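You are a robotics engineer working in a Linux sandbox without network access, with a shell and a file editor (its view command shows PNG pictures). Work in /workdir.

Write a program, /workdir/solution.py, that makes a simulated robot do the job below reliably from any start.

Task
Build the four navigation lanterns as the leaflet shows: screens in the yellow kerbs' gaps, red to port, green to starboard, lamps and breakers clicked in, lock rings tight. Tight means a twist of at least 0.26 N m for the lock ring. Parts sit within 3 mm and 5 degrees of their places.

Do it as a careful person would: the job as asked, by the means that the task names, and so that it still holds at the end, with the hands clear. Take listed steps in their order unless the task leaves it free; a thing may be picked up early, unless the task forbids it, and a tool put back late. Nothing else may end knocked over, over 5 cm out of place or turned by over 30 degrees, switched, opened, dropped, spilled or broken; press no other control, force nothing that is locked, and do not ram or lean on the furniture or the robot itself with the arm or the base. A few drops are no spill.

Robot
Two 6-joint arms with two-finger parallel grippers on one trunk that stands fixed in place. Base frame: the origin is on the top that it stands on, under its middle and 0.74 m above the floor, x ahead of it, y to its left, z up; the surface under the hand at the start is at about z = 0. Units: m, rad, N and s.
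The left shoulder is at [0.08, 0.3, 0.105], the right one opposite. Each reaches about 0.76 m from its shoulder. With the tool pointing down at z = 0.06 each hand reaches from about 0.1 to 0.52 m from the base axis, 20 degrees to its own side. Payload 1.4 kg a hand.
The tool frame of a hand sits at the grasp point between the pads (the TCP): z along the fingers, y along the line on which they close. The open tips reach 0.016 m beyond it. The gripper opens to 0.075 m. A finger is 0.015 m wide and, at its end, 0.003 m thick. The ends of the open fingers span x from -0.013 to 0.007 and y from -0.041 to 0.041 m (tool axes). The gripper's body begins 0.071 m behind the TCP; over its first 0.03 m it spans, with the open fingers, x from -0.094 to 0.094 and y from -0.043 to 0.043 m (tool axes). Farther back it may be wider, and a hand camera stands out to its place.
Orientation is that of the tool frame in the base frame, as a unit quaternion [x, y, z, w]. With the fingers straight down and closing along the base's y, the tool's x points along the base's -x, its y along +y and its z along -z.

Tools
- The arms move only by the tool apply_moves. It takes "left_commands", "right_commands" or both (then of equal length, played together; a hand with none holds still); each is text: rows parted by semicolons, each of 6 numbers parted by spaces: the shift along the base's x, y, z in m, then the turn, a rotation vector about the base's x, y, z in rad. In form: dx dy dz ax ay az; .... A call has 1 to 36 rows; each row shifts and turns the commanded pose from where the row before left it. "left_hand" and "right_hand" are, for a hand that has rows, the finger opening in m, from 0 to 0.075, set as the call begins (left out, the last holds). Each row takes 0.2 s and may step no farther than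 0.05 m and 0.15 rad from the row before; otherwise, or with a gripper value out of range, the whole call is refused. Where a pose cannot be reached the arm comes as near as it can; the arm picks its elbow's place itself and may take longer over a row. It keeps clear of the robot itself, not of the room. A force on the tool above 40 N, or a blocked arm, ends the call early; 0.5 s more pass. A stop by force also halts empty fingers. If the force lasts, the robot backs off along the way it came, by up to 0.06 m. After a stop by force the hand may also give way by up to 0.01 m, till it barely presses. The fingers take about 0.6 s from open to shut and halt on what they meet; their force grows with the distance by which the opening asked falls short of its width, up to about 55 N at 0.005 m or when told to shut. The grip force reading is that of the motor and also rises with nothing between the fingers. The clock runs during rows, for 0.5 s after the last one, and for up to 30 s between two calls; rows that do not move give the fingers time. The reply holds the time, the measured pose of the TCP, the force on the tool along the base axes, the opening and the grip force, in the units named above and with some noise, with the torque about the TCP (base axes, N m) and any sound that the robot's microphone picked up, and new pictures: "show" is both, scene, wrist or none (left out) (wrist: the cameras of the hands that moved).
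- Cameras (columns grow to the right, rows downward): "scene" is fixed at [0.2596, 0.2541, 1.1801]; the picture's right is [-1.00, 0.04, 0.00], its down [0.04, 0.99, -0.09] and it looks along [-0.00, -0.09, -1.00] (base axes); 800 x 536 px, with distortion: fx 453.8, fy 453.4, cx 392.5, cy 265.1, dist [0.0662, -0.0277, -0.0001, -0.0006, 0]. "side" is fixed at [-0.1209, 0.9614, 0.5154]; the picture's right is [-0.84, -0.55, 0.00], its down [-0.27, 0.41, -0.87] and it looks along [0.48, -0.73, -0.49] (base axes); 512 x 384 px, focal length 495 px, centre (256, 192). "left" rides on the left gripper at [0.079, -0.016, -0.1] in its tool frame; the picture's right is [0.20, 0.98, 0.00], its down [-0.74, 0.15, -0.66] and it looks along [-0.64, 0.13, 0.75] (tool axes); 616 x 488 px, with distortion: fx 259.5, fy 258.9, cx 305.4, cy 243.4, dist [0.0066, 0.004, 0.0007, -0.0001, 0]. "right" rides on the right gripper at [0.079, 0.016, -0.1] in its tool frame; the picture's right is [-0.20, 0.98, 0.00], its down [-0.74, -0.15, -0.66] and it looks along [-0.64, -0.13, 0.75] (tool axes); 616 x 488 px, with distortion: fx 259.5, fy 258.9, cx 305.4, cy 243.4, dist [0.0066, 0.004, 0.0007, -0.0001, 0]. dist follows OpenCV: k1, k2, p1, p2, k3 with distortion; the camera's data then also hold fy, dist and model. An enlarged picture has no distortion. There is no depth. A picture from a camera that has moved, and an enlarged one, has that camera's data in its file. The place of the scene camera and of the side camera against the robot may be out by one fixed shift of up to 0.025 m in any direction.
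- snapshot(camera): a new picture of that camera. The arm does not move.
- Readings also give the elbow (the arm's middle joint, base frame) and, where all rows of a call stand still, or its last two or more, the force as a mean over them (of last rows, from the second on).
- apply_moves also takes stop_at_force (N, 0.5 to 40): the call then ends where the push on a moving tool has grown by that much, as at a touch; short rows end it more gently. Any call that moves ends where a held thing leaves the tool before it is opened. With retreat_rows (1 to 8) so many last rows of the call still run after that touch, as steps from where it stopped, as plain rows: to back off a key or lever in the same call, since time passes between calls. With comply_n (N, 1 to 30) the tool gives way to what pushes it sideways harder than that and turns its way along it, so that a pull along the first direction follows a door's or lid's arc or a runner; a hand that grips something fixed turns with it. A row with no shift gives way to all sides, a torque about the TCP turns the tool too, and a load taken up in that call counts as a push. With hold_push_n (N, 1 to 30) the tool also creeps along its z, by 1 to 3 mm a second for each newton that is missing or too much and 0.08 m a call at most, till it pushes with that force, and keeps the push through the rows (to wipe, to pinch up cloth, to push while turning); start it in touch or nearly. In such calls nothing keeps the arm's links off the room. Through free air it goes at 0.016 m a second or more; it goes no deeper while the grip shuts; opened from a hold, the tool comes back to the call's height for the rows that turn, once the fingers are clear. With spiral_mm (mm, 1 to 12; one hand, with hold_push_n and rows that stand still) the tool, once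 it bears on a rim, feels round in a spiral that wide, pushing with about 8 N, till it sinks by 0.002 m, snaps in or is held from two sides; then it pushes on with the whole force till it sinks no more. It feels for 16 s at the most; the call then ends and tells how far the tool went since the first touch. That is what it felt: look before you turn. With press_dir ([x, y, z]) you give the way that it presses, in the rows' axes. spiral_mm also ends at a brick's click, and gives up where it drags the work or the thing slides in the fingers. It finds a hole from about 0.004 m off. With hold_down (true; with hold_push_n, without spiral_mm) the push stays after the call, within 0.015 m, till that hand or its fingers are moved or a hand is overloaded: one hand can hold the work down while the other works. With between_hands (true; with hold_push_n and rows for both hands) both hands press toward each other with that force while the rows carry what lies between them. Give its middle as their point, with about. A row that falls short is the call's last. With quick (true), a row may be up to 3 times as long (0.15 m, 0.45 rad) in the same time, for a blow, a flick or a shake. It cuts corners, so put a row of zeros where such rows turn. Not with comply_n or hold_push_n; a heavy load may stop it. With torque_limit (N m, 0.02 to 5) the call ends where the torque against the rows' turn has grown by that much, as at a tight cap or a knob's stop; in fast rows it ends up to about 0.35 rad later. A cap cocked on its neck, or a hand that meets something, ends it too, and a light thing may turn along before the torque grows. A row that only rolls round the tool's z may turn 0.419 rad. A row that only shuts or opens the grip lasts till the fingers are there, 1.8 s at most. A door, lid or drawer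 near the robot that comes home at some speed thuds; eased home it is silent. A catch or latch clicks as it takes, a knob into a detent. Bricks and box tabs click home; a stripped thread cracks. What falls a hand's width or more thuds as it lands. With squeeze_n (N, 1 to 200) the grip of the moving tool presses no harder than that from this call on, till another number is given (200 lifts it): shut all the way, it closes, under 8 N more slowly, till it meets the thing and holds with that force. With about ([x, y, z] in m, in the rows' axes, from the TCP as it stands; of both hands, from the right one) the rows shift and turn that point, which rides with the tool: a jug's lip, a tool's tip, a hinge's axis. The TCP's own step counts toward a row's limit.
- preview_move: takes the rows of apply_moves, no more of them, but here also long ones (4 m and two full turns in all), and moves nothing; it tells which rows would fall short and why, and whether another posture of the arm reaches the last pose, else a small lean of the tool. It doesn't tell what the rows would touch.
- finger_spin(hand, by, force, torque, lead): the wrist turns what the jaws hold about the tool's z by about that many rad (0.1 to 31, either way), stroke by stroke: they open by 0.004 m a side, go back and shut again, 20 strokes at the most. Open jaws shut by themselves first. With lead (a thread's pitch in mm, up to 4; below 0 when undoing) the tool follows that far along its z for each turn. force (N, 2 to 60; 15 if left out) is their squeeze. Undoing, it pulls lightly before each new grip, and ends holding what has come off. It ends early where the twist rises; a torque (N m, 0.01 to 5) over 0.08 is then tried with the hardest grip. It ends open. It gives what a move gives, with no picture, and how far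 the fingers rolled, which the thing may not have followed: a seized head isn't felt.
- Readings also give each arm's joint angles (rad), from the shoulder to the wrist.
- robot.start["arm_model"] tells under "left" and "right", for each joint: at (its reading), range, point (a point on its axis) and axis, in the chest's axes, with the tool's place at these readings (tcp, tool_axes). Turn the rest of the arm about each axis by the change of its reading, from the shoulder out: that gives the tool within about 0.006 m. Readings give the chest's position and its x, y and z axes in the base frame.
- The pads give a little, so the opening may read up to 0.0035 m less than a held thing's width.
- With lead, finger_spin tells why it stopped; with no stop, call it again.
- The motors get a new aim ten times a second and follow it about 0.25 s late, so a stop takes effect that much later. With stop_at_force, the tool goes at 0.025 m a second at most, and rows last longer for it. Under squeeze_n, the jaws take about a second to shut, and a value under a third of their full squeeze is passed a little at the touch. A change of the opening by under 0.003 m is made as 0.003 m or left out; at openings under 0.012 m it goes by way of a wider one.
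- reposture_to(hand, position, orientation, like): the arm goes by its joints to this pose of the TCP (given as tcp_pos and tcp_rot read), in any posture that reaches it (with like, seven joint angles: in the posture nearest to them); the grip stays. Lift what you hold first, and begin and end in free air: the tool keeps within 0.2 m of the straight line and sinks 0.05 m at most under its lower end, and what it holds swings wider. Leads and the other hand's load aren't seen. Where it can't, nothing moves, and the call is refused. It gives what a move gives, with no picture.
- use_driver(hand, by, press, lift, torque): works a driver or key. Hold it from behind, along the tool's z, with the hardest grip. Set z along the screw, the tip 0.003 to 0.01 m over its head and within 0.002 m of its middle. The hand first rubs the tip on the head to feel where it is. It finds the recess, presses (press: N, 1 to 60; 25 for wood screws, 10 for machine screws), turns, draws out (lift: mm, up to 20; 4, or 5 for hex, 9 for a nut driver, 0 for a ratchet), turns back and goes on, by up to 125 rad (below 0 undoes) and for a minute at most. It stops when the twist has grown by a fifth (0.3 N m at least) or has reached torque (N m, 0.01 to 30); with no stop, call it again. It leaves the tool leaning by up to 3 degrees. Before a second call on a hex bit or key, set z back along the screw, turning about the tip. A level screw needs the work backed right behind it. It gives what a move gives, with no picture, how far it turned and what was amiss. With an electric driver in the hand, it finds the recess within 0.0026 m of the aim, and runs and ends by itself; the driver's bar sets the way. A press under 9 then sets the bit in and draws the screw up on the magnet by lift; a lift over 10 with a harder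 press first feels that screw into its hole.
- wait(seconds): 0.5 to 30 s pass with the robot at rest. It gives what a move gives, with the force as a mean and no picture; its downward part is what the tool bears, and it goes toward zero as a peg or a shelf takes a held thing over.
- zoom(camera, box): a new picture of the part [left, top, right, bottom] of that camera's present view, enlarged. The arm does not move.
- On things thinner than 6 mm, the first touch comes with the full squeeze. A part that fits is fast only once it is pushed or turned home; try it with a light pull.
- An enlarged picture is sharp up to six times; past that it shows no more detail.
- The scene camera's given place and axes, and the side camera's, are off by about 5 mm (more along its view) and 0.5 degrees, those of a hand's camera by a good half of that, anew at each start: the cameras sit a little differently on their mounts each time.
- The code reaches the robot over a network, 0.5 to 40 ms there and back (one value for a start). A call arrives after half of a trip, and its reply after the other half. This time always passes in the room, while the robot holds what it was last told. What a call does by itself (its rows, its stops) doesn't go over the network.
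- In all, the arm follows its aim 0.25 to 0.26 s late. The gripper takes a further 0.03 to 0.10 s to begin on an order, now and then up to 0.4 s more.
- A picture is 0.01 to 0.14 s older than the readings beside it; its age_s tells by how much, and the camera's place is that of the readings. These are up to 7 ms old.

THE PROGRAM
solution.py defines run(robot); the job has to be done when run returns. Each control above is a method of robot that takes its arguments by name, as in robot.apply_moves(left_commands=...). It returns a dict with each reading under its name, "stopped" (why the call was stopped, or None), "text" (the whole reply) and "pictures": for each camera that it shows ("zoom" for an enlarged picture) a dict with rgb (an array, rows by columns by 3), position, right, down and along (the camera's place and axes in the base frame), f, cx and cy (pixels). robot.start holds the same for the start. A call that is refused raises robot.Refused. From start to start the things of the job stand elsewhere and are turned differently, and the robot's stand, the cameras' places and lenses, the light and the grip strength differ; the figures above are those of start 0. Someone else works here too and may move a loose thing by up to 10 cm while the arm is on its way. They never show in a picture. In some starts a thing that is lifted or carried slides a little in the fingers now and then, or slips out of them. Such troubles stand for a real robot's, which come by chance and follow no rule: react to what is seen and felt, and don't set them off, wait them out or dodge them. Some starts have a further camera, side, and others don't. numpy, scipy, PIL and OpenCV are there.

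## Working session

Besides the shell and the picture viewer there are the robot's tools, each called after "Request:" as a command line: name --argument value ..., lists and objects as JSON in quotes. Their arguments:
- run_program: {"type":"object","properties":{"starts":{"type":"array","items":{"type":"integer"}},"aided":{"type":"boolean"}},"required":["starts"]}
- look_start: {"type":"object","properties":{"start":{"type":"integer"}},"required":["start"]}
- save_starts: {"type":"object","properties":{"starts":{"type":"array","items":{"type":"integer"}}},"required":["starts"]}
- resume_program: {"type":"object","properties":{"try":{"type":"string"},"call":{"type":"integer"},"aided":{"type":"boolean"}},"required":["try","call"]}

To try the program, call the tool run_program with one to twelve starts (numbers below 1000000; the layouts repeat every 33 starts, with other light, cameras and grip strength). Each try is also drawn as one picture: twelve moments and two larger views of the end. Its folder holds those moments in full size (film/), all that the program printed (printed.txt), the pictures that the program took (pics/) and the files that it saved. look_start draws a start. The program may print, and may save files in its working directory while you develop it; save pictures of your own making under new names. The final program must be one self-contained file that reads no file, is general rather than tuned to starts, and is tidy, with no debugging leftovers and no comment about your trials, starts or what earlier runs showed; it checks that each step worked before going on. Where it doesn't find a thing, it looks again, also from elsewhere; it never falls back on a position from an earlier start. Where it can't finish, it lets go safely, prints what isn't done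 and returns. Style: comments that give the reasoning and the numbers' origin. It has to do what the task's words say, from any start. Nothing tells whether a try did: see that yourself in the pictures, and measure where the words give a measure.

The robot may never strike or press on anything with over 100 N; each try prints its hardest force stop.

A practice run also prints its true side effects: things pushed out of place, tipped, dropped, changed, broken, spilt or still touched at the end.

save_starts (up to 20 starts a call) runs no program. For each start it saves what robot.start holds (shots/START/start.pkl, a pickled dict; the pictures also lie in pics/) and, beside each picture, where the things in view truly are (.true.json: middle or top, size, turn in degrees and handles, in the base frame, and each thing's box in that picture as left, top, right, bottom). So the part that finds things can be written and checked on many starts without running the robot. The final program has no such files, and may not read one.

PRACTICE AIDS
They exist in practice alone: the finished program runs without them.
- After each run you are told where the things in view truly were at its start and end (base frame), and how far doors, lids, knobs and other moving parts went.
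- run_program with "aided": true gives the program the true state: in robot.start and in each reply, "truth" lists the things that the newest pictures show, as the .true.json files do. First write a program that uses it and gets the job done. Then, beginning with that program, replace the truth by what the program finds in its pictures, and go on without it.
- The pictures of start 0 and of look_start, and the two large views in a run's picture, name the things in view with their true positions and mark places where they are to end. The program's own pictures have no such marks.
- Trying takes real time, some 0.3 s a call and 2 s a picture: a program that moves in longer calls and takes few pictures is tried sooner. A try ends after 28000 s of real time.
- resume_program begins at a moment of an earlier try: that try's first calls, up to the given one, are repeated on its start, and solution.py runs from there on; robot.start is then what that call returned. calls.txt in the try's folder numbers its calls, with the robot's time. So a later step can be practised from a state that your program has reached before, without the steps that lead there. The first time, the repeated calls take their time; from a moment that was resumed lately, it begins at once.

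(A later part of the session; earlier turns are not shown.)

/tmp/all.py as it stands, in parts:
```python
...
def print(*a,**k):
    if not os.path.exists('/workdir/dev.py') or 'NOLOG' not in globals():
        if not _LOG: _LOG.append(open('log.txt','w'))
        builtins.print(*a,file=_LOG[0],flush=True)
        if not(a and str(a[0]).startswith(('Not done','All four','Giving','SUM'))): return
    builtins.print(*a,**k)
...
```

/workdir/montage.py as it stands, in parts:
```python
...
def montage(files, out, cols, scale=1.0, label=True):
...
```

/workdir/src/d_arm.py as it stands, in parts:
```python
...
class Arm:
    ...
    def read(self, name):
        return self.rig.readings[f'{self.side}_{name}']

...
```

```bash
cd /workdir; cat src/i_job.py; cat t22.py; ls runs | tail -30
```

```text
# ------------------------------------------------------------------------------------------------------- the job

STATIONS = ('port', 'masthead', 'stern', 'starboard')


class Seat:
    """Where a part belongs. Heights are those of the part's underside over the bench, in mm.

    It comes down from `clear`, can hang up on some `rims`, comes to rest at `rests`, and is pressed or screwed on from
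    there to `home`. It passes the first rim best a little `aside`, along its own x.
    """

    def __init__(self, station, kind, colour, clear, rims, rests, home, x=0.0, heading=0.0, aside=0.0):
        self.station, self.kind, self.colour = station, kind, colour
        self.on_bar = shift(x, STATION_Y[station], rests * MM) @ turn(2, heading)
        self.rise, self.sink, self.aside = (clear - rests) * MM, (rests - home) * MM, aside * MM
        self.rims = (np.array(rims) - rests) * MM
        self.part, self.snapped, self.done = None, False, False
        self.turned, self.higher = 0.0, 2 * MM  # how far a lock ring has been screwed on, and how high it is held

    def __str__(self):
        return f'{STATIONS[self.station]} {self.kind.name}'


def leaflet_steps():
    """The leaflet's five steps, each with its four seats from port to starboard."""
    stations, facing = range(4), KERBS[:, 0] + np.pi
    return [[Seat(k, LAMPS, 'white', 50, [41.2], 28, 26) for k in stations],
            [Seat(k, SCREENS[sort], colour, 75, [41.2], 35.8, 35.8, heading=facing[k], aside=0.8 if sort == 1 else 0.2)
             for k, sort, colour in zip(stations, (0, 1, 2, 0), ('black', 'blue', 'grey', 'black'))],
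            # A lens has most play round a screen when it is aimed toward the screen's middle.
            [Seat(k, LENSES, colour, 79, [71.8, 41.2], 35.8, 35.8, heading=facing[k], aside=aside)
             for k, colour, aside in zip(stations, ('red', 'clear', 'clear', 'green'), (0.4, 4, 0.6, 0.4))],
            [Seat(k, RINGS, 'black', 93, [75], 33, 29) for k in stations],
            [Seat(k, BREAKERS, colour, 40, [29.9], 23.4, 22.4, x=HOLDER_X)
             for k, colour in enumerate(('purple', 'red', 'orange', 'purple'))]]


class Job:
    # Each try is aimed this far along the hand's camera's line of sight, where a picture tells least.
    AIMS = np.array([0, -1.2, 1.2, 0, -2.5, 2.5]) * MM
    THREAD_PITCH, THREAD = 2 * MM, 4 * np.pi  # a ring is home after two turns
    # A free-running ring reads up to 0.18 N m from the joints' friction, so this reading means 0.37 N m or more.
    TIGHT = 0.55

    def __init__(self, robot):
        self.rig, self.bench = Rig(robot), Bench()
        self.arms = left, right = [Arm(self.rig, side) for side in FOOT]
        left.other, right.other = right, left
        self.survey = Survey(self.rig, self.bench, self.arms)
        self.hands = Hands(self.arms, self.bench, self.survey)
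        self.steps = leaflet_steps()
        self.seats = [seat for step in self.steps for seat in step]

    def prepare(self):
        for arm in self.arms:
            arm.swing([np.r_[arm.joints()[0], FOLDED], arm.parked])  # back and up, over everything
        self.survey.find_bar()
        for arm in self.arms:  # as far aside as the room allows, now that it is known
            any(self.bench.has_room(arm, q) and self.bench.try_swing(arm, q) for q in map(arm.turned_out, (1.0, 0.8, 0.6)))
        if self.survey.find_bar() < 0.6:
            raise Trouble('the scene camera does not show the bar')
        for arm in self.arms:
            self.bench.try_swing(arm.other, arm.other.parked)
            self.bench.calibrate(arm)
        self.survey.search(len(self.seats))

    def build(self):
        for number, step in enumerate(self.steps):
            for _, seat in itertools.product(range(8), step):
                # Nothing goes on a lantern that lacks an earlier part; the breakers stand apart.
                ready = seat.kind is BREAKERS or number == 0 or self.steps[number - 1][seat.station].done
                if ready and not seat.done:
                    self.attempt(seat)

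    def attempt(self, seat):
        if DEBUG: print(f'== {seat} t={self.rig.readings["clock"]:.0f} cpu={time.process_time():.0f}')
        self.rig.snapped = seat.snapped
        try:
            if seat.part is None:
                self.bring(seat)
            if seat.kind is RINGS:
                self.screw(seat)
            elif seat.sink:
                self.click(seat)
            seat.done = True
        except Trouble as trouble:
            print(f'{seat}: {trouble}')
            seat.snapped = self.rig.snapped
            self.clear_hands()
            if self.survey.sure_parts() < len(self.seats):
                self.survey.search(len(self.seats))

    def clear_hands(self):
        """Lifts the hands off the work and sets down what they hold."""
        for arm, first in itertools.product(self.arms, (True, False, False, False)):
            try:
                if not arm.still_holds() and arm.opening == 0:
                    arm.follow([arm.tool()])
                    arm.set_fingers(free_opening(arm.read('gripper_width')))
                if first and arm.tool()[2, 3] < 0.1:
                    arm.lift(min(0.1 - arm.tool()[2, 3], 0.06))
                if arm.still_holds():
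                    self.hands.put_aside(arm)
            except Trouble as trouble:
                print(trouble)

    def bring(self, seat):
        """Fetches the handiest part of the right sort, by way of other grips if need be, and puts it in its seat."""
        goal = Place(self.bench.bar @ seat.on_bar, seat.rise, on_bar=True)
        for _ in range(5):
            self.survey.check()
            routes = {part: self.hands.route(part, goal) for part in self.bench.loose(seat.kind, seat.colour)}
            if not routes:
                raise Trouble('the part is not to be seen')
            part = min(routes, key=lambda part: cost_of(routes[part]) + 20 * (part.score < Survey.SURE))
            if not np.isfinite(cost_of(routes[part])):
                part = min(routes, key=lambda part: part.tried)
                part.tried += 1
                self.hands.free(part)
                continue
            transfer = routes[part][0]
            if DEBUG: route_note(part, routes[part])
            arm = self.hands.pick(part, transfer)
            if transfer.end is goal:
                return self.insert(arm, seat)
            self.hands.set_down(arm, transfer.end.pose @ part.kind.symmetries)
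        raise Trouble('the part does not come within reach')

    def insert(self, arm, seat):
        """Puts the held part into its seat. Where that fails, it is lifted, measured and aimed anew."""
        pose, part = self.bench.bar @ seat.on_bar, arm.held.part
        self.hands.carry_over(arm, pose @ part.kind.symmetries, seat.rise, True)
        for along in self.AIMS:
            self.hands.measure_hold(arm)
            self.rig.snapped = False
            T = self.hands.tool_for(arm, pose)
            T = shift(*along * unit(T[:2, 0])) @ T
            if DEBUG: T = shift(*test_offset(seat)) @ T
            T = self.lower(arm, T, seat)
            if T is not None and self.held_in_seat(arm, seat):
                width, seat.arm, seat.tool = arm.held.width, arm, T
                self.hands.release(arm, nearest_alike(part.kind, pose, T @ arm.held.pose), seat.rise)
                part.built = True
                if self.sits(arm, part):
                    seat.part = part
                    return
                self.hands.grasp(arm, part, T, seat.rise, width, free_opening(width))
            arm.lift(seat.rise + pose[2, 3] - (arm.tool() @ arm.held.pose)[2, 3])
        raise Trouble('the part does not go in')

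    def lower(self, arm, T, seat):
        """Lowers the held part past each rim toward the tool pose T. Gives the pose it ends at, or None."""
        pose = self.bench.bar @ seat.on_bar
        aside = shift(*seat.aside * pose[:2, 0])
        at = aside @ raised(T, seat.rise)
        arm.settle(at, 1 * MM, tries=1)
        self.bench.sight_bar(arm)
        arm.settle(at, 0.4 * MM)
        if DEBUG: print('   over', s6(step_between(at, arm.tool())))
        for rim in [*seat.rims, 2 * MM]:
            for stop in (aside @ raised(T, rim + above) for above in (16 * MM, 9 * MM, 3.5 * MM)):
                if rim in seat.rims and at[2, 3] - stop[2, 3] > 4 * MM and arm.height_over(at) < 4 * MM:
                    arm.glide(at, stop)
                    at = stop
            # 5 mm beyond a rim the soft arm pushes with under 3 N, too little to tip a part in the fingers.
            goal = aside @ raised(T, rim - 5 * MM)
            arm.follow(line_between(at, goal, 2.5 * MM), pause=1)
            if DEBUG: print('   down', round(rim / MM - 5, 1), s6(step_between(T, arm.tool())))
            if arm.height_over(goal) > 2.2 * MM and arm.height_over(T) > 2.7 * MM:
                if not self.feel_way(arm, goal, seat):
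                    return None
                if rim < 0.02:  # this rim guides the part right into its seat
                    T = shift(*arm.tool()[:2, 3] - goal[:2, 3]) @ T
            at, aside = goal, np.eye(4)
        return T if arm.height_over(T) < 3.2 * MM else None

    @staticmethod
    def feel_way(arm, T, seat):
        """Slides a part that hangs on a rim over T round and round, pressing lightly, until it drops in.

        It begins to slide at a sideways push of about 1 N, and then 2 mm farther out for each newton more. The push
        grows so slowly that the spiral's turns lie closer together than a seat is wide. A screen is twisted, too.
        """
        T = raised(T, arm.height_over(T))
        axis = shift(*(T @ arm.held.pose)[:3, 3])
        for first in range(0, 4 if seat.kind is BREAKERS else 8, 2):
            turns = first + np.arange(1, 17) / 8
            twists = 2.5 * DEG * (seat.kind in SCREENS) * np.sin(2 * np.pi * turns * 1.6)
            push = (0.75 + 0.15 * turns) * np.exp(2j * np.pi * turns)
            arm.push([*axis @ turn(2, twists) @ inv(axis) @ T, T, T],
                     [*np.c_[push.real, push.imag, np.full(16, -1.7)], -2.5 * UP, -3 * UP])
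            if DEBUG: print('   feel', first, s6(step_between(T, arm.tool())))
            if arm.height_over(T) < -2.5 * MM:
                return True
        return False

    def held_in_seat(self, arm, seat):
        """Whether the part is down in its seat; on a rim it may have slid or tipped in the fingers instead."""
        self.bench.sight_bar(arm)
        self.hands.measure_hold(arm)
        stands, pose = arm.tool() @ arm.held.pose, self.bench.bar @ seat.on_bar
        if DEBUG: print('   in seat', s6(step_between(nearest_alike(arm.held.part.kind, pose, stands), stands)))
        high = carry(stands, arm.held.shape.middle)[2] - carry(pose, arm.held.shape.middle)[2]
        foot = min(carry(stands, [(0, 0, 0), (0, 0, arm.held.shape.height)]), key=lambda end: end[2])
        aside = (foot - pose[:3, 3]) @ arm.tool()[:3, 1]  # across the camera's line of sight, where a picture tells most
        return high < 3.5 * MM and abs(aside) < (1.8 if seat.kind is BREAKERS else 3) * MM

    def sits(self, arm, part):
        """Whether a part on the bar is seen in its place."""
        for _ in range(2):
            view = arm.look(padded(part.shape, part.pose, 1.3))
            arm.cover_hand(view)
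            hidden = lambda P: self.bench.hides(P, part)
            fits = [fit_pose([view], part.shape, raised(part.pose, height), shift(*part.middle()),
                             [1.5 * MM, 1.5 * MM, 3 * MM, 2 * DEG, 2 * DEG, 6 * DEG], CLOSE_REACHES, hidden, part.pose)
                    for height in (0, 5 * MM)]
            fit = max(fits, key=lambda fit: fit.support + 0.05 * (fit is fits[0]))
            if DEBUG: note('seated', view, part.shape, fit, part.pose, hidden, more=[round(f.support, 2) for f in fits])
            moved = np.linalg.norm(carry(fit.pose, part.shape.middle) - part.middle())
            spin = 0 if part.kind.round else step_between(part.pose, fit.pose)[5]
            # The edges of an empty holder alone give a breaker's fit up to 0.5.
            if (fit.support > (0.58 if part.kind is BREAKERS else POOR_FIT) and moved < 3.2 * MM
                    and abs(spin) < (4 if part.kind in SCREENS else 10) * DEG):
                return True
            self.bench.sight_bar(arm)
        return False

    def best_press(self, seat):
        """The arm and the tool pose for pressing on a part's top: upright, and as near as may be to where a hand is."""
        top = raised(self.bench.bar @ seat.on_bar, seat.part.shape.height)
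        turned = [*top @ SPINS @ DOWN, *top @ SPINS @ turn(1, 15 * DEG) @ DOWN, *top @ SPINS @ turn(1, -15 * DEG) @ DOWN]
        tools, options = np.array([tips_on(T, top[:3, 3]) for T in [seat.tool, *turned]]), []
        for arm in self.arms:
            away = np.array([np.linalg.norm(step_between(arm.tool(), T)[3:]) for T in tools])
            costs = (grip_costs(arm, tools, 4 * MM, 0.02, self.bench.obstacles(seat.part), True) + 2 * (arm is not seat.arm)
                     + ((np.pi - lean_of(tools)) / (8 * DEG)) ** 2 + 1.5 * (away > 4 * DEG) + 0.3 * away)
            if seat.kind is BREAKERS:  # the two tips should stand side by side along its narrow top
                costs += 4 * (tools[:, :3, 1] @ top[:3, 0]) ** 2
            options.append((costs.min(), arm, tools[costs.argmin()]))
        cost, arm, T = min(options, key=lambda option: option[0])
        if not np.isfinite(cost):
            raise Trouble('no arm can press the part in')
        return arm, T

    def click(self, seat):
        """Presses a lamp or a breaker home with the fingers' tips, harder and harder until it snaps."""
        if not self.rig.snapped:
            arm, T = self.best_press(seat)
            if not 5 * MM < arm.height_over(T) < 0.05 or np.linalg.norm(step_between(arm.tool(), T)[[0, 1, 3, 4, 5]]
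                                                                       / [0.03, 0.03, 0.07, 0.07, 0.07]) > 1:
                self.hands.travel(arm, T, 0.02)
                self.bench.sight_bar(arm)
            arm.set_fingers(4 * MM, 200)
            arm.settle(raised(T, 8 * MM), 0.6 * MM)
            arm.follow([raised(T, 5 * MM), raised(T, 2 * MM), T])
            force, slid_off = 0, False
            # They snap at 16 to 26 N, and the robot stops by itself at 40 N.
            while not (self.rig.snapped or slid_off) and force < 44 and arm.read('ft_force')[2] < 32:
                force, before = max(force + 4, 12), force
                arm.push([T] * 4, -np.outer(np.linspace(before, force, 5)[1:], UP))
                slid_off = np.linalg.norm(step_between(T, arm.tool())[:3]) > 7 * MM
                if DEBUG: print('   press', force, s6(step_between(T, arm.tool())), arm.read('ft_force'))
            arm.push([T] * 4, -np.outer(np.linspace(force, 0, 5)[1:], UP))
            arm.lift(0.02)
            if not self.rig.snapped:
                arm.shunned.append(T)
                self.take_stock(arm, seat)
                raise Trouble('the part does not click in')
        seat.part.pose = raised(seat.part.pose, -seat.sink)

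    def take_stock(self, arm, seat):
        """After a failure at a seat: forgets its part if that is no longer there."""
        arm.set_fingers(FULLY_OPEN / 2)
        if not self.sits(arm, seat.part):
            self.bench.forget(seat.part)
            seat.part = None

    def best_stroke(self, seat):
        """The arm, the grip and the first and last heading of the longest clockwise stroke round a ring."""
        grips, obstacles = RINGS.grips.pose[:5], self.bench.obstacles(seat.part)
        tools, options = (self.bench.bar @ seat.on_bar @ SPINS)[None] @ grips[:, None], []
        for arm in self.arms:
            low, high = (grip_costs(arm, tools, 0.07, rise, obstacles, True) for rise in (5 * MM, seat.rise))
            for half in (4, 3, 2, 1):  # in steps of 15 degrees
                costs = np.max([high] + [np.roll(low, k, axis=1) for k in range(-half, half + 1)], axis=0) + 16 / half
                grip, middle = np.unravel_index(costs.argmin(), costs.shape)
                options.append((costs.min() + 2 * (arm is not seat.arm), arm, grips[grip],
                                (middle + half) * 15 * DEG, (middle - half) * 15 * DEG))
        cost, *stroke = min(options, key=lambda option: option[0])
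        if DEBUG: print('   stroke', round(cost, 1), stroke[0].side, round(180 - lean_of(stroke[1]) / DEG), np.array(stroke[2:]) / DEG)
        if not np.isfinite(cost):
            raise Trouble('no arm can turn the ring')
        return stroke

    def screw(self, seat):
        """Screws a lock ring down, stroke by stroke, until the twist shows it tight."""
        arm, grip, first, last = self.best_stroke(seat)

        def tool_at(heading, lower=0.0):
            sunk = min(seat.turned / (2 * np.pi) * self.THREAD_PITCH, seat.sink)
            return raised(self.bench.bar @ seat.on_bar, seat.higher - sunk - lower) @ turn(2, heading) @ grip

        def turn_to(start, end, lower):
            arm.follow([tool_at(a, lower) for a in np.linspace(start, end, 2 + int(abs(end - start) / 0.125))[1:]])

        heading = (first + last) / 2
        self.hands.travel(arm, tool_at(heading), seat.rise, 0.07)
        self.bench.sight_bar(arm)
        if arm.descend(tool_at(heading), seat.rise) > 5 * MM:
            raise Trouble('the fingers came down on something')
        twist, stiff, squeeze, limit = 0.0, 0.0, 24, seat.turned + 1.75 * self.THREAD
        while twist < self.TIGHT and seat.turned < limit:
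            turn_to(heading, first, 0)
            heading, slipped = first, 0.0
            found = arm.set_fingers(0, squeeze)
            if abs(found - RINGS.grips.width[0]) > 4 * MM:
                raise Trouble('the fingers missed the ring')
            while twist < self.TIGHT and heading > last + 1e-3 and slipped < 20 * DEG:
                # The twist rises within 10 degrees, and fingers that slip much farther would walk off the ring.
                step = min(20 * DEG if stiff < 0.25 else 4 * DEG, heading - last)
                turn_to(heading, heading - step, 2 * MM)
                heading, seat.turned, twist = heading - step, seat.turned + step, arm.read('moment')[2]
                slipped, stiff = slipped + step * (twist > 0.25), max(twist, stiff - 0.03)
                if DEBUG: print(f'   turn {seat.turned / DEG:.0f} {twist:.2f}', s6(step_between(tool_at(heading), arm.tool())), arm.read('ft_force'), found)
            squeeze += 8 * (slipped >= 20 * DEG)
            arm.follow([arm.tool()])
            arm.set_fingers(0.07)
            if stiff > 0.3 and seat.turned < self.THREAD - 100 * DEG and seat.higher < 6 * MM:
                twist, stiff, squeeze, seat.higher = 0.0, 0.0, 24, seat.higher + 2.5 * MM  # the fingers rub on the foot
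        turn_to(heading, (first + last) / 2, 0)
        arm.lift(seat.rise)
        if twist < self.TIGHT:
            raise Trouble('the ring does not take the thread')
        seat.part.pose = raised(self.bench.bar @ seat.on_bar, -seat.sink)
        self.sits(arm, seat.part)

    def leave(self):
        self.clear_hands()
        for arm in self.arms:
            self.bench.try_swing(arm, arm.parked)


def run(robot):
    job = Job(robot)
    if DEBUG: JOB.append(job)
    try:
        job.prepare()
        if DEBUG: dump(job)
        job.build()
    except (Trouble, robot.Refused) as trouble:
        print(f'Giving up: {trouble}')
    if job.bench.bar is not None:
        job.leave()
    undone = [str(seat) for seat in job.seats if not seat.done]
    print(f'Not done: {", ".join(undone)}.' if undone else 'All four lanterns are built.')
import sys,glob,re
for d in sorted(glob.glob(f'runs/{sys.argv[1]}_*')):
    L=open(d+'/log.txt').read().split('\n');name=''
    print(d, 'feel',sum('feel' in l for l in L),'over',sum(l.startswith('   over') for l in L),'lag',sum(l.startswith('   lag') for l in L), 'picks',sum('gripped' in l for l in L))
    last=None
    for i,l in enumerate(L):
        if l and not l.startswith((' ','==','bar','SUM')) and l!=last: print('    ',i+1,l[:150]);last=l
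        elif '!!' in l and 'snap' not in l: print('    ',i+1,l[:150])
018_start25
019_start66
019_start67
019_start68
019_start69
019_start70
019_start72
019_start73
019_start74
019_start75
019_start76
019_start77
019_start79
020_start0
021_start101
021_start102
021_start104
021_start107
021_start108
021_start110
021_start78
021_start80
021_start81
021_start82
021_start83
021_start85
022_start0
022_start1
022_start2
022_start3
```

```bash
cd /workdir; ls runs/021_start85 | head -80; grep -n "survey" runs/021_start85/log.txt | head -30; cat t21.py; cat t51.py; cat dev.py; cat montage.py
```

```text
calls.txt
film
film.png
fit001_tips.jpg
fit007_tips.jpg
fit014_tips.jpg
fit020_tips.jpg
fit026_survey.jpg
fit027_survey.jpg
fit028_survey.jpg
fit029_survey.jpg
fit030_survey.jpg
fit031_survey.jpg
fit032_survey.jpg
fit033_survey.jpg
fit034_survey.jpg
fit035_survey.jpg
fit036_survey.jpg
fit037_survey.jpg
fit038_survey.jpg
fit039_survey.jpg
fit040_survey.jpg
fit041_survey.jpg
fit042_survey.jpg
fit043_survey.jpg
fit044_survey.jpg
fit045_survey.jpg
fit046_survey.jpg
fit047.pkl
fit047_locate.jpg
fit048_survey.jpg
fit049_survey.jpg
fit050_survey.jpg
fit051_survey.jpg
fit052_survey.jpg
fit053_survey.jpg
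fit054_survey.jpg
fit055_survey.jpg
fit056_survey.jpg
fit057_survey.jpg
fit058_survey.jpg
fit059_survey.jpg
fit060_survey.jpg
fit061_survey.jpg
fit062_survey.jpg
fit063_survey.jpg
fit064_survey.jpg
fit065_survey.jpg
fit066_survey.jpg
fit067_survey.jpg
fit068_survey.jpg
fit069_survey.jpg
fit070.pkl
fit070_locate.jpg
fit071.pkl
fit071_hold.jpg
fit072.pkl
fit072_locate.jpg
fit073.pkl
fit073_hold.jpg
fit074.pkl
fit074_locate.jpg
fit075.pkl
fit075_hold.jpg
fit078.pkl
fit078_hold.jpg
fit079.pkl
fit079_seated.jpg
fit080.pkl
fit080_locate.jpg
fit081.pkl
fit081_hold.jpg
fit082.pkl
fit082_locate.jpg
fit083.pkl
fit083_hold.jpg
fit084.pkl
fit084_locate.jpg
fit085.pkl
fit085_hold.jpg
29:   survey #26 c67 scene 19 19 ['white lamp 0.61', 'white lamp 0.57']
30:   survey #27 c77 scene 19 19 ['white lamp 0.61', 'white lamp 0.57']
31:   survey #28 c88 scene 19 20 ['white lamp 0.61', 'white lamp 0.57', 'white lamp 0.52']
32:   survey #29 c98 scene 19 20 ['white lamp 0.61', 'white lamp 0.57', 'white lamp 0.52']
33:   survey #30 c108 scene 19 20 ['white lamp 0.61', 'white lamp 0.57', 'white lamp 0.52']
34:   survey #31 c112 left 19 20 ['white lamp 0.61', 'white lamp 0.57', 'white lamp 0.52']
35:   survey #32 c114 left 19 20 ['white lamp 0.61', 'white lamp 0.57', 'white lamp 0.52']
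36:   survey #33 c116 left 19 20 ['white lamp 0.61', 'white lamp 0.57', 'white lamp 0.52']
37:   survey #34 c118 left 19 20 ['white lamp 0.61', 'white lamp 0.57', 'white lamp 0.52']
38:   survey #35 c120 left 19 20 ['white lamp 0.61', 'white lamp 0.57', 'white lamp 0.52']
39:   survey #36 c122 left 19 20 ['white lamp 0.61', 'white lamp 0.57', 'white lamp 0.52']
40:   survey #37 c124 left 19 20 ['white lamp 0.61', 'white lamp 0.57', 'white lamp 0.52']
41:   survey #38 c127 right 19 20 ['white lamp 0.61', 'white lamp 0.57', 'white lamp 0.52']
42:   survey #39 c129 right 19 20 ['white lamp 0.61', 'white lamp 0.57', 'white lamp 0.52']
43:   survey #40 c131 right 19 20 ['white lamp 0.61', 'white lamp 0.57', 'white lamp 0.52']
44:   survey #41 c133 right 19 20 ['white lamp 0.61', 'white lamp 0.57', 'white lamp 0.52']
45:   survey #42 c135 right 19 20 ['white lamp 0.61', 'white lamp 0.57', 'white lamp 0.52']
46:   survey #43 c137 right 19 20 ['white lamp 0.61', 'white lamp 0.57', 'white lamp 0.52']
47:   survey #44 c139 right 19 20 ['white lamp 0.61', 'white lamp 0.57', 'white lamp 0.52']
49:   survey #45 c142 right 19 20 ['white lamp 0.61', 'white lamp 0.57', 'white lamp 0.52']
50:   survey #46 c144 right 19 20 ['white lamp 0.61', 'white lamp 0.57', 'white lamp 0.52']
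55:   survey #48 c150 right 18 19 ['white lamp 0.57', 'white lamp 0.52']
57:   survey #49 c163 scene 19 20 ['white lamp 0.60', 'white lamp 0.57', 'white lamp 0.52']
58:   survey #50 c173 scene 19 20 ['white lamp 0.61', 'white lamp 0.57', 'white lamp 0.52']
59:   survey #51 c184 scene 19 20 ['white lamp 0.61', 'white lamp 0.57', 'white lamp 0.52']
60:   survey #52 c194 scene 19 20 ['white lamp 0.61', 'white lamp 0.57', 'white lamp 0.52']
61:   survey #53 c204 scene 19 20 ['white lamp 0.64', 'white lamp 0.57', 'white lamp 0.52']
62:   survey #54 c208 left 19 20 ['white lamp 0.64', 'white lamp 0.57', 'white lamp 0.52']
63:   survey #55 c210 left 19 20 ['white lamp 0.64', 'white lamp 0.57', 'white lamp 0.52']
64:   survey #56 c212 left 19 20 ['white lamp 0.64', 'white lamp 0.57', 'white lamp 0.52']
from t17 import *
from common import load_true
KINDS={k.name:k for k,_,_ in SORTS}
def state_job(s):
    run=f'/workdir/runs/013_start{s}'
    if 12<=s<=23 and s!=21:
        job,st=setup(run,s);b=job.bench;S=job.survey;S.leaflet=st['leaflet']
        b.parts=[Part(KINDS[k],c,T,sc) for k,c,T,sc,_ in st['parts']]
        solid=lambda m:cv2.morphologyEx(m.view(np.uint8),cv2.MORPH_OPEN,np.ones((3,3))).view(bool)
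        b.clutter=[Clutter(b.bar,solid(st['wooden']),.018)];b.unseen=Clutter(b.bar,~st['seen'],.055)
        if s in(14,15):
            for t in load_true(s):
                if not any(np.linalg.norm(p.middle()-t['centre'])<.03 for p in b.parts): b.parts.append(true_part(t))
    else:
        class R: start=pickle.load(open(f'/workdir/shots/{s}/start.pkl','rb'))
        job=Job(R);b=job.bench;S=job.survey;b.bar=pickle.load(open('/workdir/bars.pkl','rb'))[s];b.bar[2,3]=0
        v=View(R.start['pictures']['scene']);S.cover_known(v)
        S.leaflet=find_leaflet(v,colour_maps(v,S.area_in(v,(IN_USE[0],BOARD[1],*IN_USE[2:]))&(v.covered==0))['clear'],b.bar)
        b.parts=[true_part(t) for t in load_true(s)];g=level_grid(b.bar,*IN_USE,CELL);b.unseen=Clutter(b.bar,np.zeros(g.shape[:2],bool),.055)
        br=[p for p in b.parts if p.kind is BREAKERS]
        if len(br)==2:
            m=(br[0].middle()+br[1].middle())/2;u=unit(br[0].middle()-br[1].middle());d=g-m
            b.clutter=[Clutter(b.bar,(abs(d@u)<.08)&(abs(d@np.cross(UP,u))<.016),.018)]
    b.fixtures=[Prism(b.bar@shift(WALL_X+.5),.5,1.5,0,-1,2),*(Prism(b.bar@shift(y=k*(SIDE_Y+.5)),1.5,.5,0,-1,2) for k in(-1,1)),Prism(S.leaflet@shift(.1),.104,LEAFLET.y+5*MM,0,-.01,LEAFLET.top+.01)]
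    for a in job.arms:
        a.reading=a.aim=forward(a.parked);a.may_swing=lambda g:True
        def swing(goals,a=a,opening=None,**k):
            a.reading=a.aim=forward(goals[-1])
            if opening is not None: a.opening=opening
        a.swing=swing
    return job
def true_part(t):
    n=t['name'];c=t['centre'];T=shift(c[0],c[1])@turn(2,t['yaw']*DEG)
    for key,k,col in(('wide',SCREENS[0],'black'),('narrow',SCREENS[1],'blue'),('medium',SCREENS[2],'grey'),('red l',LENSES,'red'),('green',LENSES,'green'),('clear',LENSES,'clear'),('ring',RINGS,'black'),('lamp',LAMPS,'white'),('three',BREAKERS,'purple'),('ten',BREAKERS,'red'),('five',BREAKERS,'orange')):
        if key in n: return Part(k,col,T@turn(2,np.pi*(k is LAMPS))@(k.stands+k.rests)[0])
def simulate(s):
    job=state_job(s);b=job.bench;H=job.hands;out=[];t0=time.process_time()
    for seat in job.seats:
        goal=Place(b.bar@seat.on_bar,seat.rise,True);R={p:H.route(p,goal) for p in b.loose(seat.kind,seat.colour)}
        if not R: continue
        p=min(R,key=lambda p:cost_of(R[p]));r=R[p];c=cost_of(r)-6*len(r);tag=''.join('LRlr'[t.arm+2*(t.grip.doubt>.3)] for t in r);err=''
        if np.isfinite(c):
            for t in r:
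                a=job.arms[t.arm]
                try:
                    T=t.takes;H.travel(a,T,LOOK_RISE,opening=.075);b.forget(p)
                    a.held=Hold(p,inv(T)@p.pose,t.grip.width);H.carry_over(a,t.end.pose@p.kind.symmetries,t.end.rise,t.end.on_bar)
                except Trouble as e: err+='!'+str(e)[4:30]+('H' if a.held else '')
                b.forget(p);a.held=None;p.pose=t.end.pose;b.parts.append(p);a.opening=.04
        else: err=f'@{(p.middle()*1000).round()} {goal.costs.min():.0f}'
        p.pose=goal.pose;p.built=True
        if seat.kind is RINGS:
            seat.part=p;seat.arm=job.arms[r[-1].arm];dev.DEBUG=False
            try: st=job.best_stroke(seat);tag+=f'/{st[0].side[0]}{(st[2]-st[3])/DEG:.0f}/'
            except Trouble: err+='!stroke'
        out.append(f'{seat.kind.name.split()[-1][:2]}:{tag}{c:.0f}{err}')
    print(s,f'{time.process_time()-t0:.0f}s',[round(a.parked[0],1) .item() for a in job.arms],*out,flush=True)
if __name__=='__main__':
    for s in map(int,sys.argv[1:]): simulate(s)
from t21 import *
import t21
def run_job(run):
    s=int(run.split('start')[-1]);job,st=setup(run,s);b=job.bench;S=job.survey;S.leaflet=st['leaflet']
    b.parts=[Part(KINDS[k],c,T,sc) for k,c,T,sc,_ in st['parts']]
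    solid=lambda m:cv2.morphologyEx(cv2.morphologyEx(m.view(np.uint8),cv2.MORPH_CLOSE,np.ones((2,2))),cv2.MORPH_OPEN,np.ones((3,3))).view(bool)
    b.clutter=[Clutter(b.bar,solid(st['wooden']),.018),Clutter(b.bar,solid(st['strange']),.055)];b.unseen=Clutter(b.bar,~st['seen'],.055)
    b.fixtures=[Prism(b.bar@shift(WALL_X+.5),.5,1.5,0,-1,2),*(Prism(b.bar@shift(y=k*(SIDE_Y+.5)),1.5,.5,0,-1,2) for k in(-1,1)),Prism(S.leaflet@shift(.1),.104,LEAFLET.y+5*MM,0,-.01,LEAFLET.top+.01)]
    for a in job.arms:
        a.reading=a.aim=forward(a.parked);a.may_swing=lambda g:True
        def swing(goals,a=a,opening=None,**k):
            a.reading=a.aim=forward(goals[-1])
            if opening is not None: a.opening=opening
        a.swing=swing;a.set_fingers=lambda o,s=None,a=a:setattr(a,'opening',o)
    return job
def near(job,xy): return min(job.bench.parts,key=lambda p:np.linalg.norm(p.middle()[:2]*1000-xy))
if __name__=='__main__':
    from t39 import plan_pic
    ims=[]
    for s,xy in((80,(700,300)),(81,(700,-230)),(81,(30,160)),(85,(145,337)),(108,(41,-167))):
        job=run_job(f'runs/021_start{s}');im,px=plan_pic(job,np.array(xy)/1000,.5,340);ims.append(im);p=near(job,xy);print(s,p,p.middle()/MM,heading_of(p.pose[:3,2])/DEG,[a.stand()[:3,3]/MM for a in job.arms])
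    montage(ims,'tmp/m.jpg',5)

import pickle,glob,json,sys,os,linecache
NOLOG=1
_src=''.join(open(f).read() for f in sorted(glob.glob('/workdir/src/[a-y]_*.py')))+'\n\n'+open('/workdir/x0.py').read()
open('/tmp/all.py','w').write(_src)
exec(compile(_src,'/tmp/all.py','exec'))
from montage import montage
def draw(view,shape,T,hidden=None,im=None,col=(0,255,0),k=2):
    if im is None: im=cv2.resize((255*(view.rgb[:,:,::-1]/255.)**.7).astype(np.uint8),None,fx=k,fy=k,interpolation=cv2.INTER_CUBIC)
    for a in outline_in(view,shape,T,hidden)[1]: cv2.circle(im,tuple(np.round((a+.5)*k-.5).astype(int)),1,col,-1)
    return im
def show6(T): 
    s=six_of(T);return np.r_[s[:3]*1000,s[3:]/DEG]
import sys, numpy as np, cv2
def montage(files, out, cols, scale=1.0, label=True):
    ims=[cv2.imread(f) if isinstance(f,str) else f for f in files]
    h=max(i.shape[0] for i in ims); w=max(i.shape[1] for i in ims)
    rows=(len(ims)+cols-1)//cols
    M=np.zeros((rows*h,cols*w,3),np.uint8)
    for k,i in enumerate(ims):
        i=i.copy()
        if label and isinstance(files[k],str): cv2.putText(i,files[k][-28:],(5,16),0,0.55,(0,255,255),1)
        M[k//cols*h:k//cols*h+i.shape[0],k%cols*w:k%cols*w+i.shape[1]]=i
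    if scale!=1: M=cv2.resize(M,None,fx=scale,fy=scale,interpolation=cv2.INTER_AREA if scale<1 else cv2.INTER_CUBIC)
    cv2.imwrite(out,M)
if __name__=='__main__':
    montage(sys.argv[4:],sys.argv[1],int(sys.argv[2]),float(sys.argv[3]))
```

```bash
cd /workdir; python montage.py tmp/m.jpg 2 0.62 runs/021_start85/fit02{6,7,8,9}_survey.jpg; cat t17.py; cat fake.py | head -60
```

```text
from dev import *
import dev
from common import load_pic
import time
def setup(run,s):
    class R: start=pickle.load(open(f'/workdir/shots/{s%33}/start.pkl','rb'))
    st=pickle.load(open(run+'/state.pkl','rb'));job=Job(R);job.bench.bar=st['bar']
    for a,(e,m,g) in zip(job.arms,st['arms']): a.errors,a.mount,a.given_mount=e,m,g
    return job,st
def hand_view(arm,f,opening=.075):
    v=View(load_pic(f),arm.side);v.joints=inverse(shift(*-FOOT[arm.side])@v.pose@inv(arm.given_mount));v.opening=opening;return v
if __name__=='__main__':
  out=[];t0=time.time()
  for s in range(12,24):
    run=f'runs/013_start{s}';job,st=setup(run,s);b=job.bench
    for arm in job.arms:
        e=arm.errors.copy();row=[]
        for f in sorted(glob.glob(f'{run}/pics/*_{arm.side}.png'))[1:6]:
            v=hand_view(arm,f);arm.errors=e;arm.place_view(v);true=v.pose.copy()
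            arm.errors=arm.USUAL.copy();arm.place_view(v);arm.cover_hand(v)
            fit=b.search_bar(v)
            d=step_between(b.bar@inv(fit.pose)@v.pose,true)
            row.append(f'{fit.support:.2f}/{fit.count}:{np.linalg.norm(d[:3])*1000:.0f}');out.append((fit.support,np.linalg.norm(d[:3])))
        print(s,arm.side[0],s6(e[12:18])[:3],*row)
  o=np.array(out);print((o[:,0]>.72).mean(),((o[:,0]>.72)&(o[:,1]>.01)).sum(),time.time()-t0)
from dev import *
from common import load_pic, load_true
class Fake:
    """offline robot for the survey: scene pictures from a stored 4x mosaic"""
    def __init__(s,run):
        s.dir=run;s.start=dict(pickle.load(open(run+'/readings.pkl','rb'))[0])
        s.start['pictures']={c:load_pic(f'{run}/pics/000_{c}.png') for c in('scene','left','right')}
        sc=sorted(glob.glob(run+'/pics/*_scene.png'));s.whole=load_pic(sc[1]);s.second=load_pic(sc[2])
        s.tiles=[load_pic(f) for f in sorted(glob.glob(run+'/pics/*_zoom.png'))];s.n=0
    def snapshot(s,camera): s.n+=1;return {'pictures':{'scene':s.whole},'stopped':None,'text':''}
    def zoom(s,camera,box):
        s.n+=1;w=s.whole;v=View(w);K=np.array([[v.focal[0],0,v.centre[0]],[0,v.focal[1],v.centre[1]],[0,0,1]])
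        c=cv2.undistortPoints(np.array([[box[0],box[1]],[box[2],box[3]]],float).reshape(-1,1,2)-.5,K,np.array(w['dist'],float)).reshape(2,2) if w.get('dist') is not None else (np.array(box,float).reshape(2,2)-.5-v.centre)/v.focal
        H,W=s.tiles[0]['rgb'].shape[:2];f=W/(c[1,0]-c[0,0]);m=c.mean(0);cx,cy=W/2-f*m[0],H/2-f*m[1]
        out=np.zeros((H,W,3),np.uint8)
        for flags in(0,1):
          for t in s.tiles:
            k=f/t['f'];M=np.array([[k,0,cx-.5-k*(t['cx']-.5)],[0,k,cy-.5-k*(t['cy']-.5)]])
            if M[0,2]>W+20 or M[1,2]>H+20 or M[0,2]+k*W<-20 or M[1,2]+k*H<-20: continue
            src=t['rgb'] if k>.8 else cv2.GaussianBlur(t['rgb'],(0,0),.4/k)
            im=cv2.warpAffine(src,M,(W,H),flags=cv2.INTER_LINEAR,borderMode=cv2.BORDER_REPLICATE)
            pad=0 if flags else 12;M2=M.copy();M2[:,2]-=pad*k
            mk=cv2.warpAffine(np.ones((H+2*pad,W+2*pad),np.uint8),M2,(W,H),flags=cv2.INTER_NEAREST)>0;out[mk]=im[mk]
        p={k:w[k] for k in('position','right','down','along')};p.update(rgb=out,f=f,cx=cx,cy=cy)
        return {'pictures':{'zoom':p},'stopped':None,'text':''}
```

View /workdir/tmp/m.jpg

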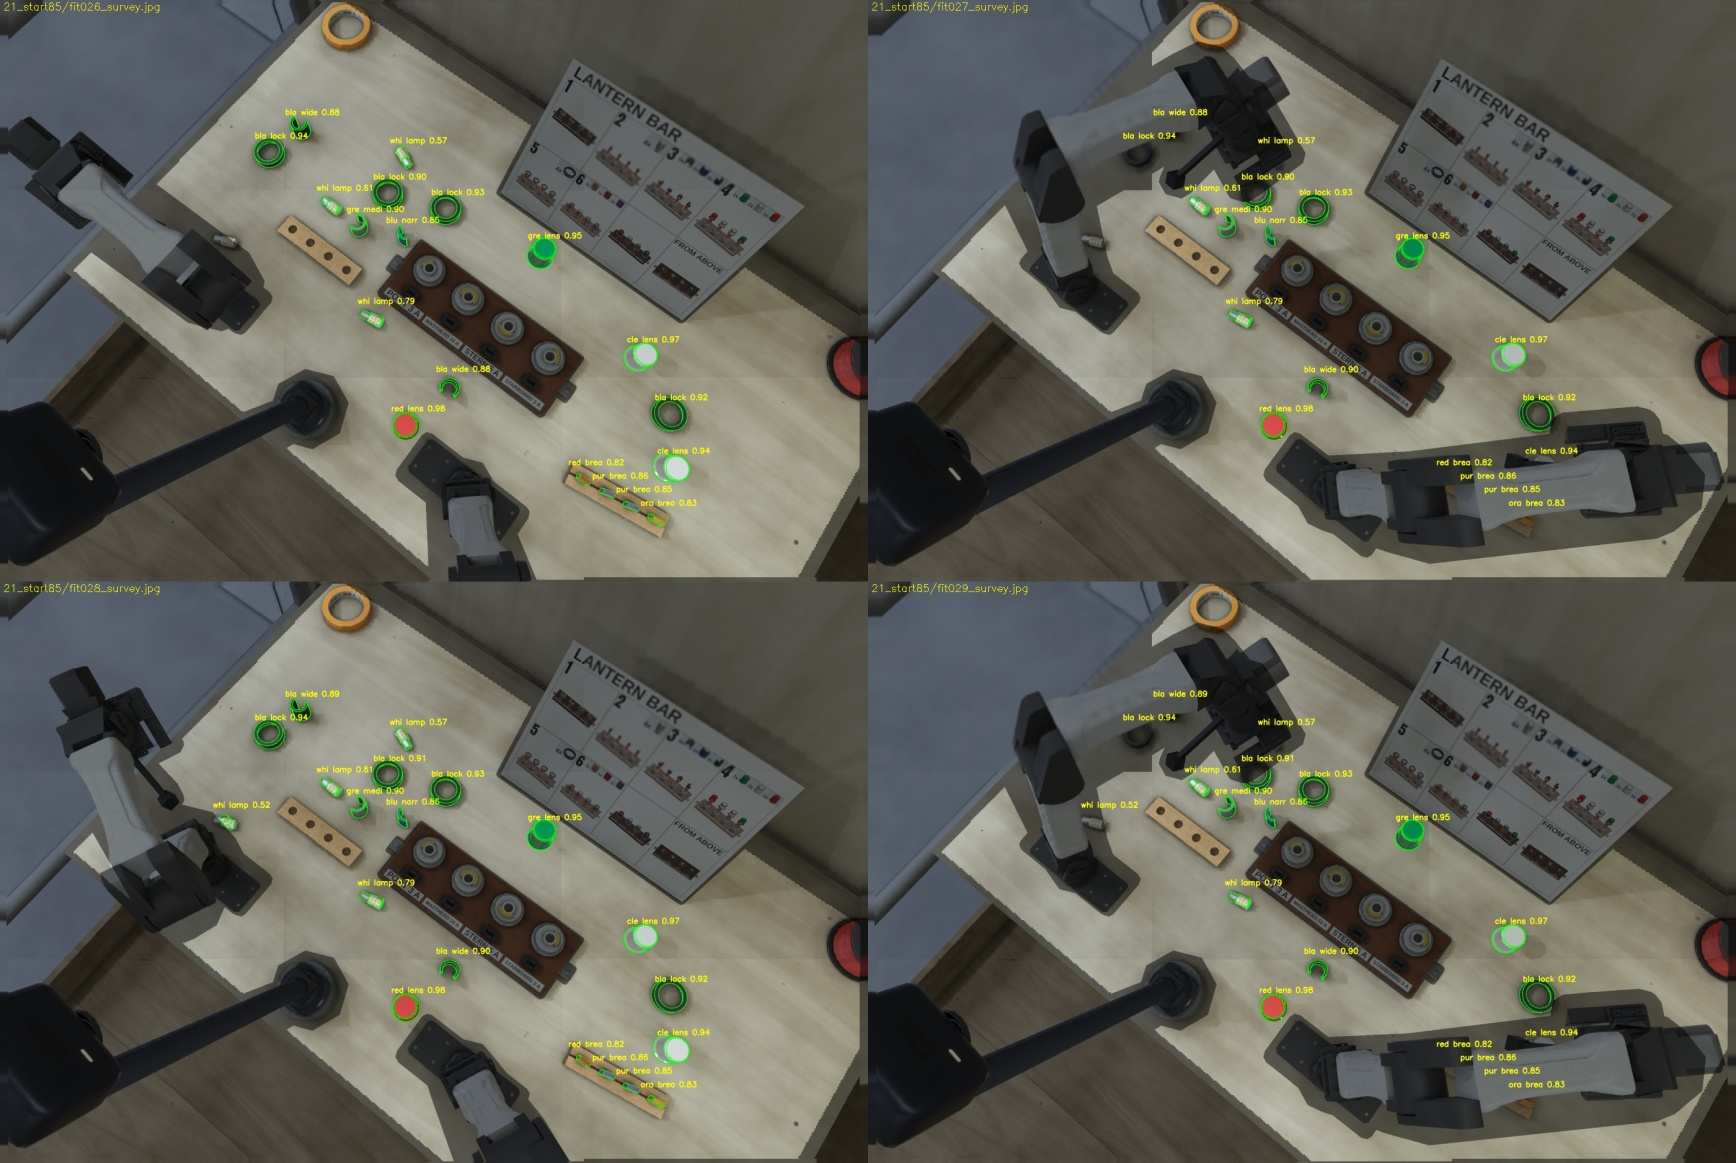

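```bash
cd /workdir; cat > t55.py <<'E'
import glob,re,sys
for d in sorted(glob.glob('runs/01[3-9]_*')+glob.glob('runs/021_*')):
    try: L=open(d+'/log.txt').read().split('\n')
    except: continue
    seq=[];out=[]
    for l in L+['==']:
        m=re.match(r'\s+survey #\d+ c\d+ (\w+) (\d+) (\d+)',l)
        if m: seq.append((m[1][0],int(m[2])))
        elif seq and (l.startswith('==') or 'locate' in l):
            if len(seq)>2: out.append(' '.join(f'{c}{n}' for i,(c,n) in enumerate(seq) if i in(0,len(seq)-1) or n!=seq[i-1][1])+f'[{len(seq)}]')
            seq=[]
    if out: print(d[5:],' | '.join(out[:5]),len(out))
E
python t55.py
```

```text
015_start0 s19 r19[21] 1
016_start28 s19 r19[19] | s19 r19[19] | s19 r19[20] | s19 r19[19] | s19 r19[19] 7
016_start49 s19 s20[3] 1
019_start69 s19 l20[7] 1
019_start72 s18 l19 r19[21] 1
021_start102 s19 l20[7] 1
021_start107 s19 r19[46] | s19 r19[23] | s19 r19[23] | s19 r19[23] | s19 r19[23] 7
021_start80 s19 r20[14] 1
021_start85 s19 r19[21] | r18 s19 r19[22] | s19 r19[21] | s19 r19[21] | s19 r19[21] 9
```

```bash
cd /workdir; python - <<'E'
import cv2,numpy as np
from montage import montage
ims=[]
for f,box in (('021_start85/fit026',(100,250,520,600)),('021_start85/fit027',(150,100,570,600)),('021_start85/fit028',(100,250,520,600)),('021_start85/fit027',(600,620,1400,938))):
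    im=cv2.imread(f'runs/{f}_survey.jpg')[box[1]:box[3],box[0]:box[2]];ims.append((255*(im/255.)**.6).astype(np.uint8))
montage(ims,'tmp/m.jpg',2)
E
```

```text
(no output)
```

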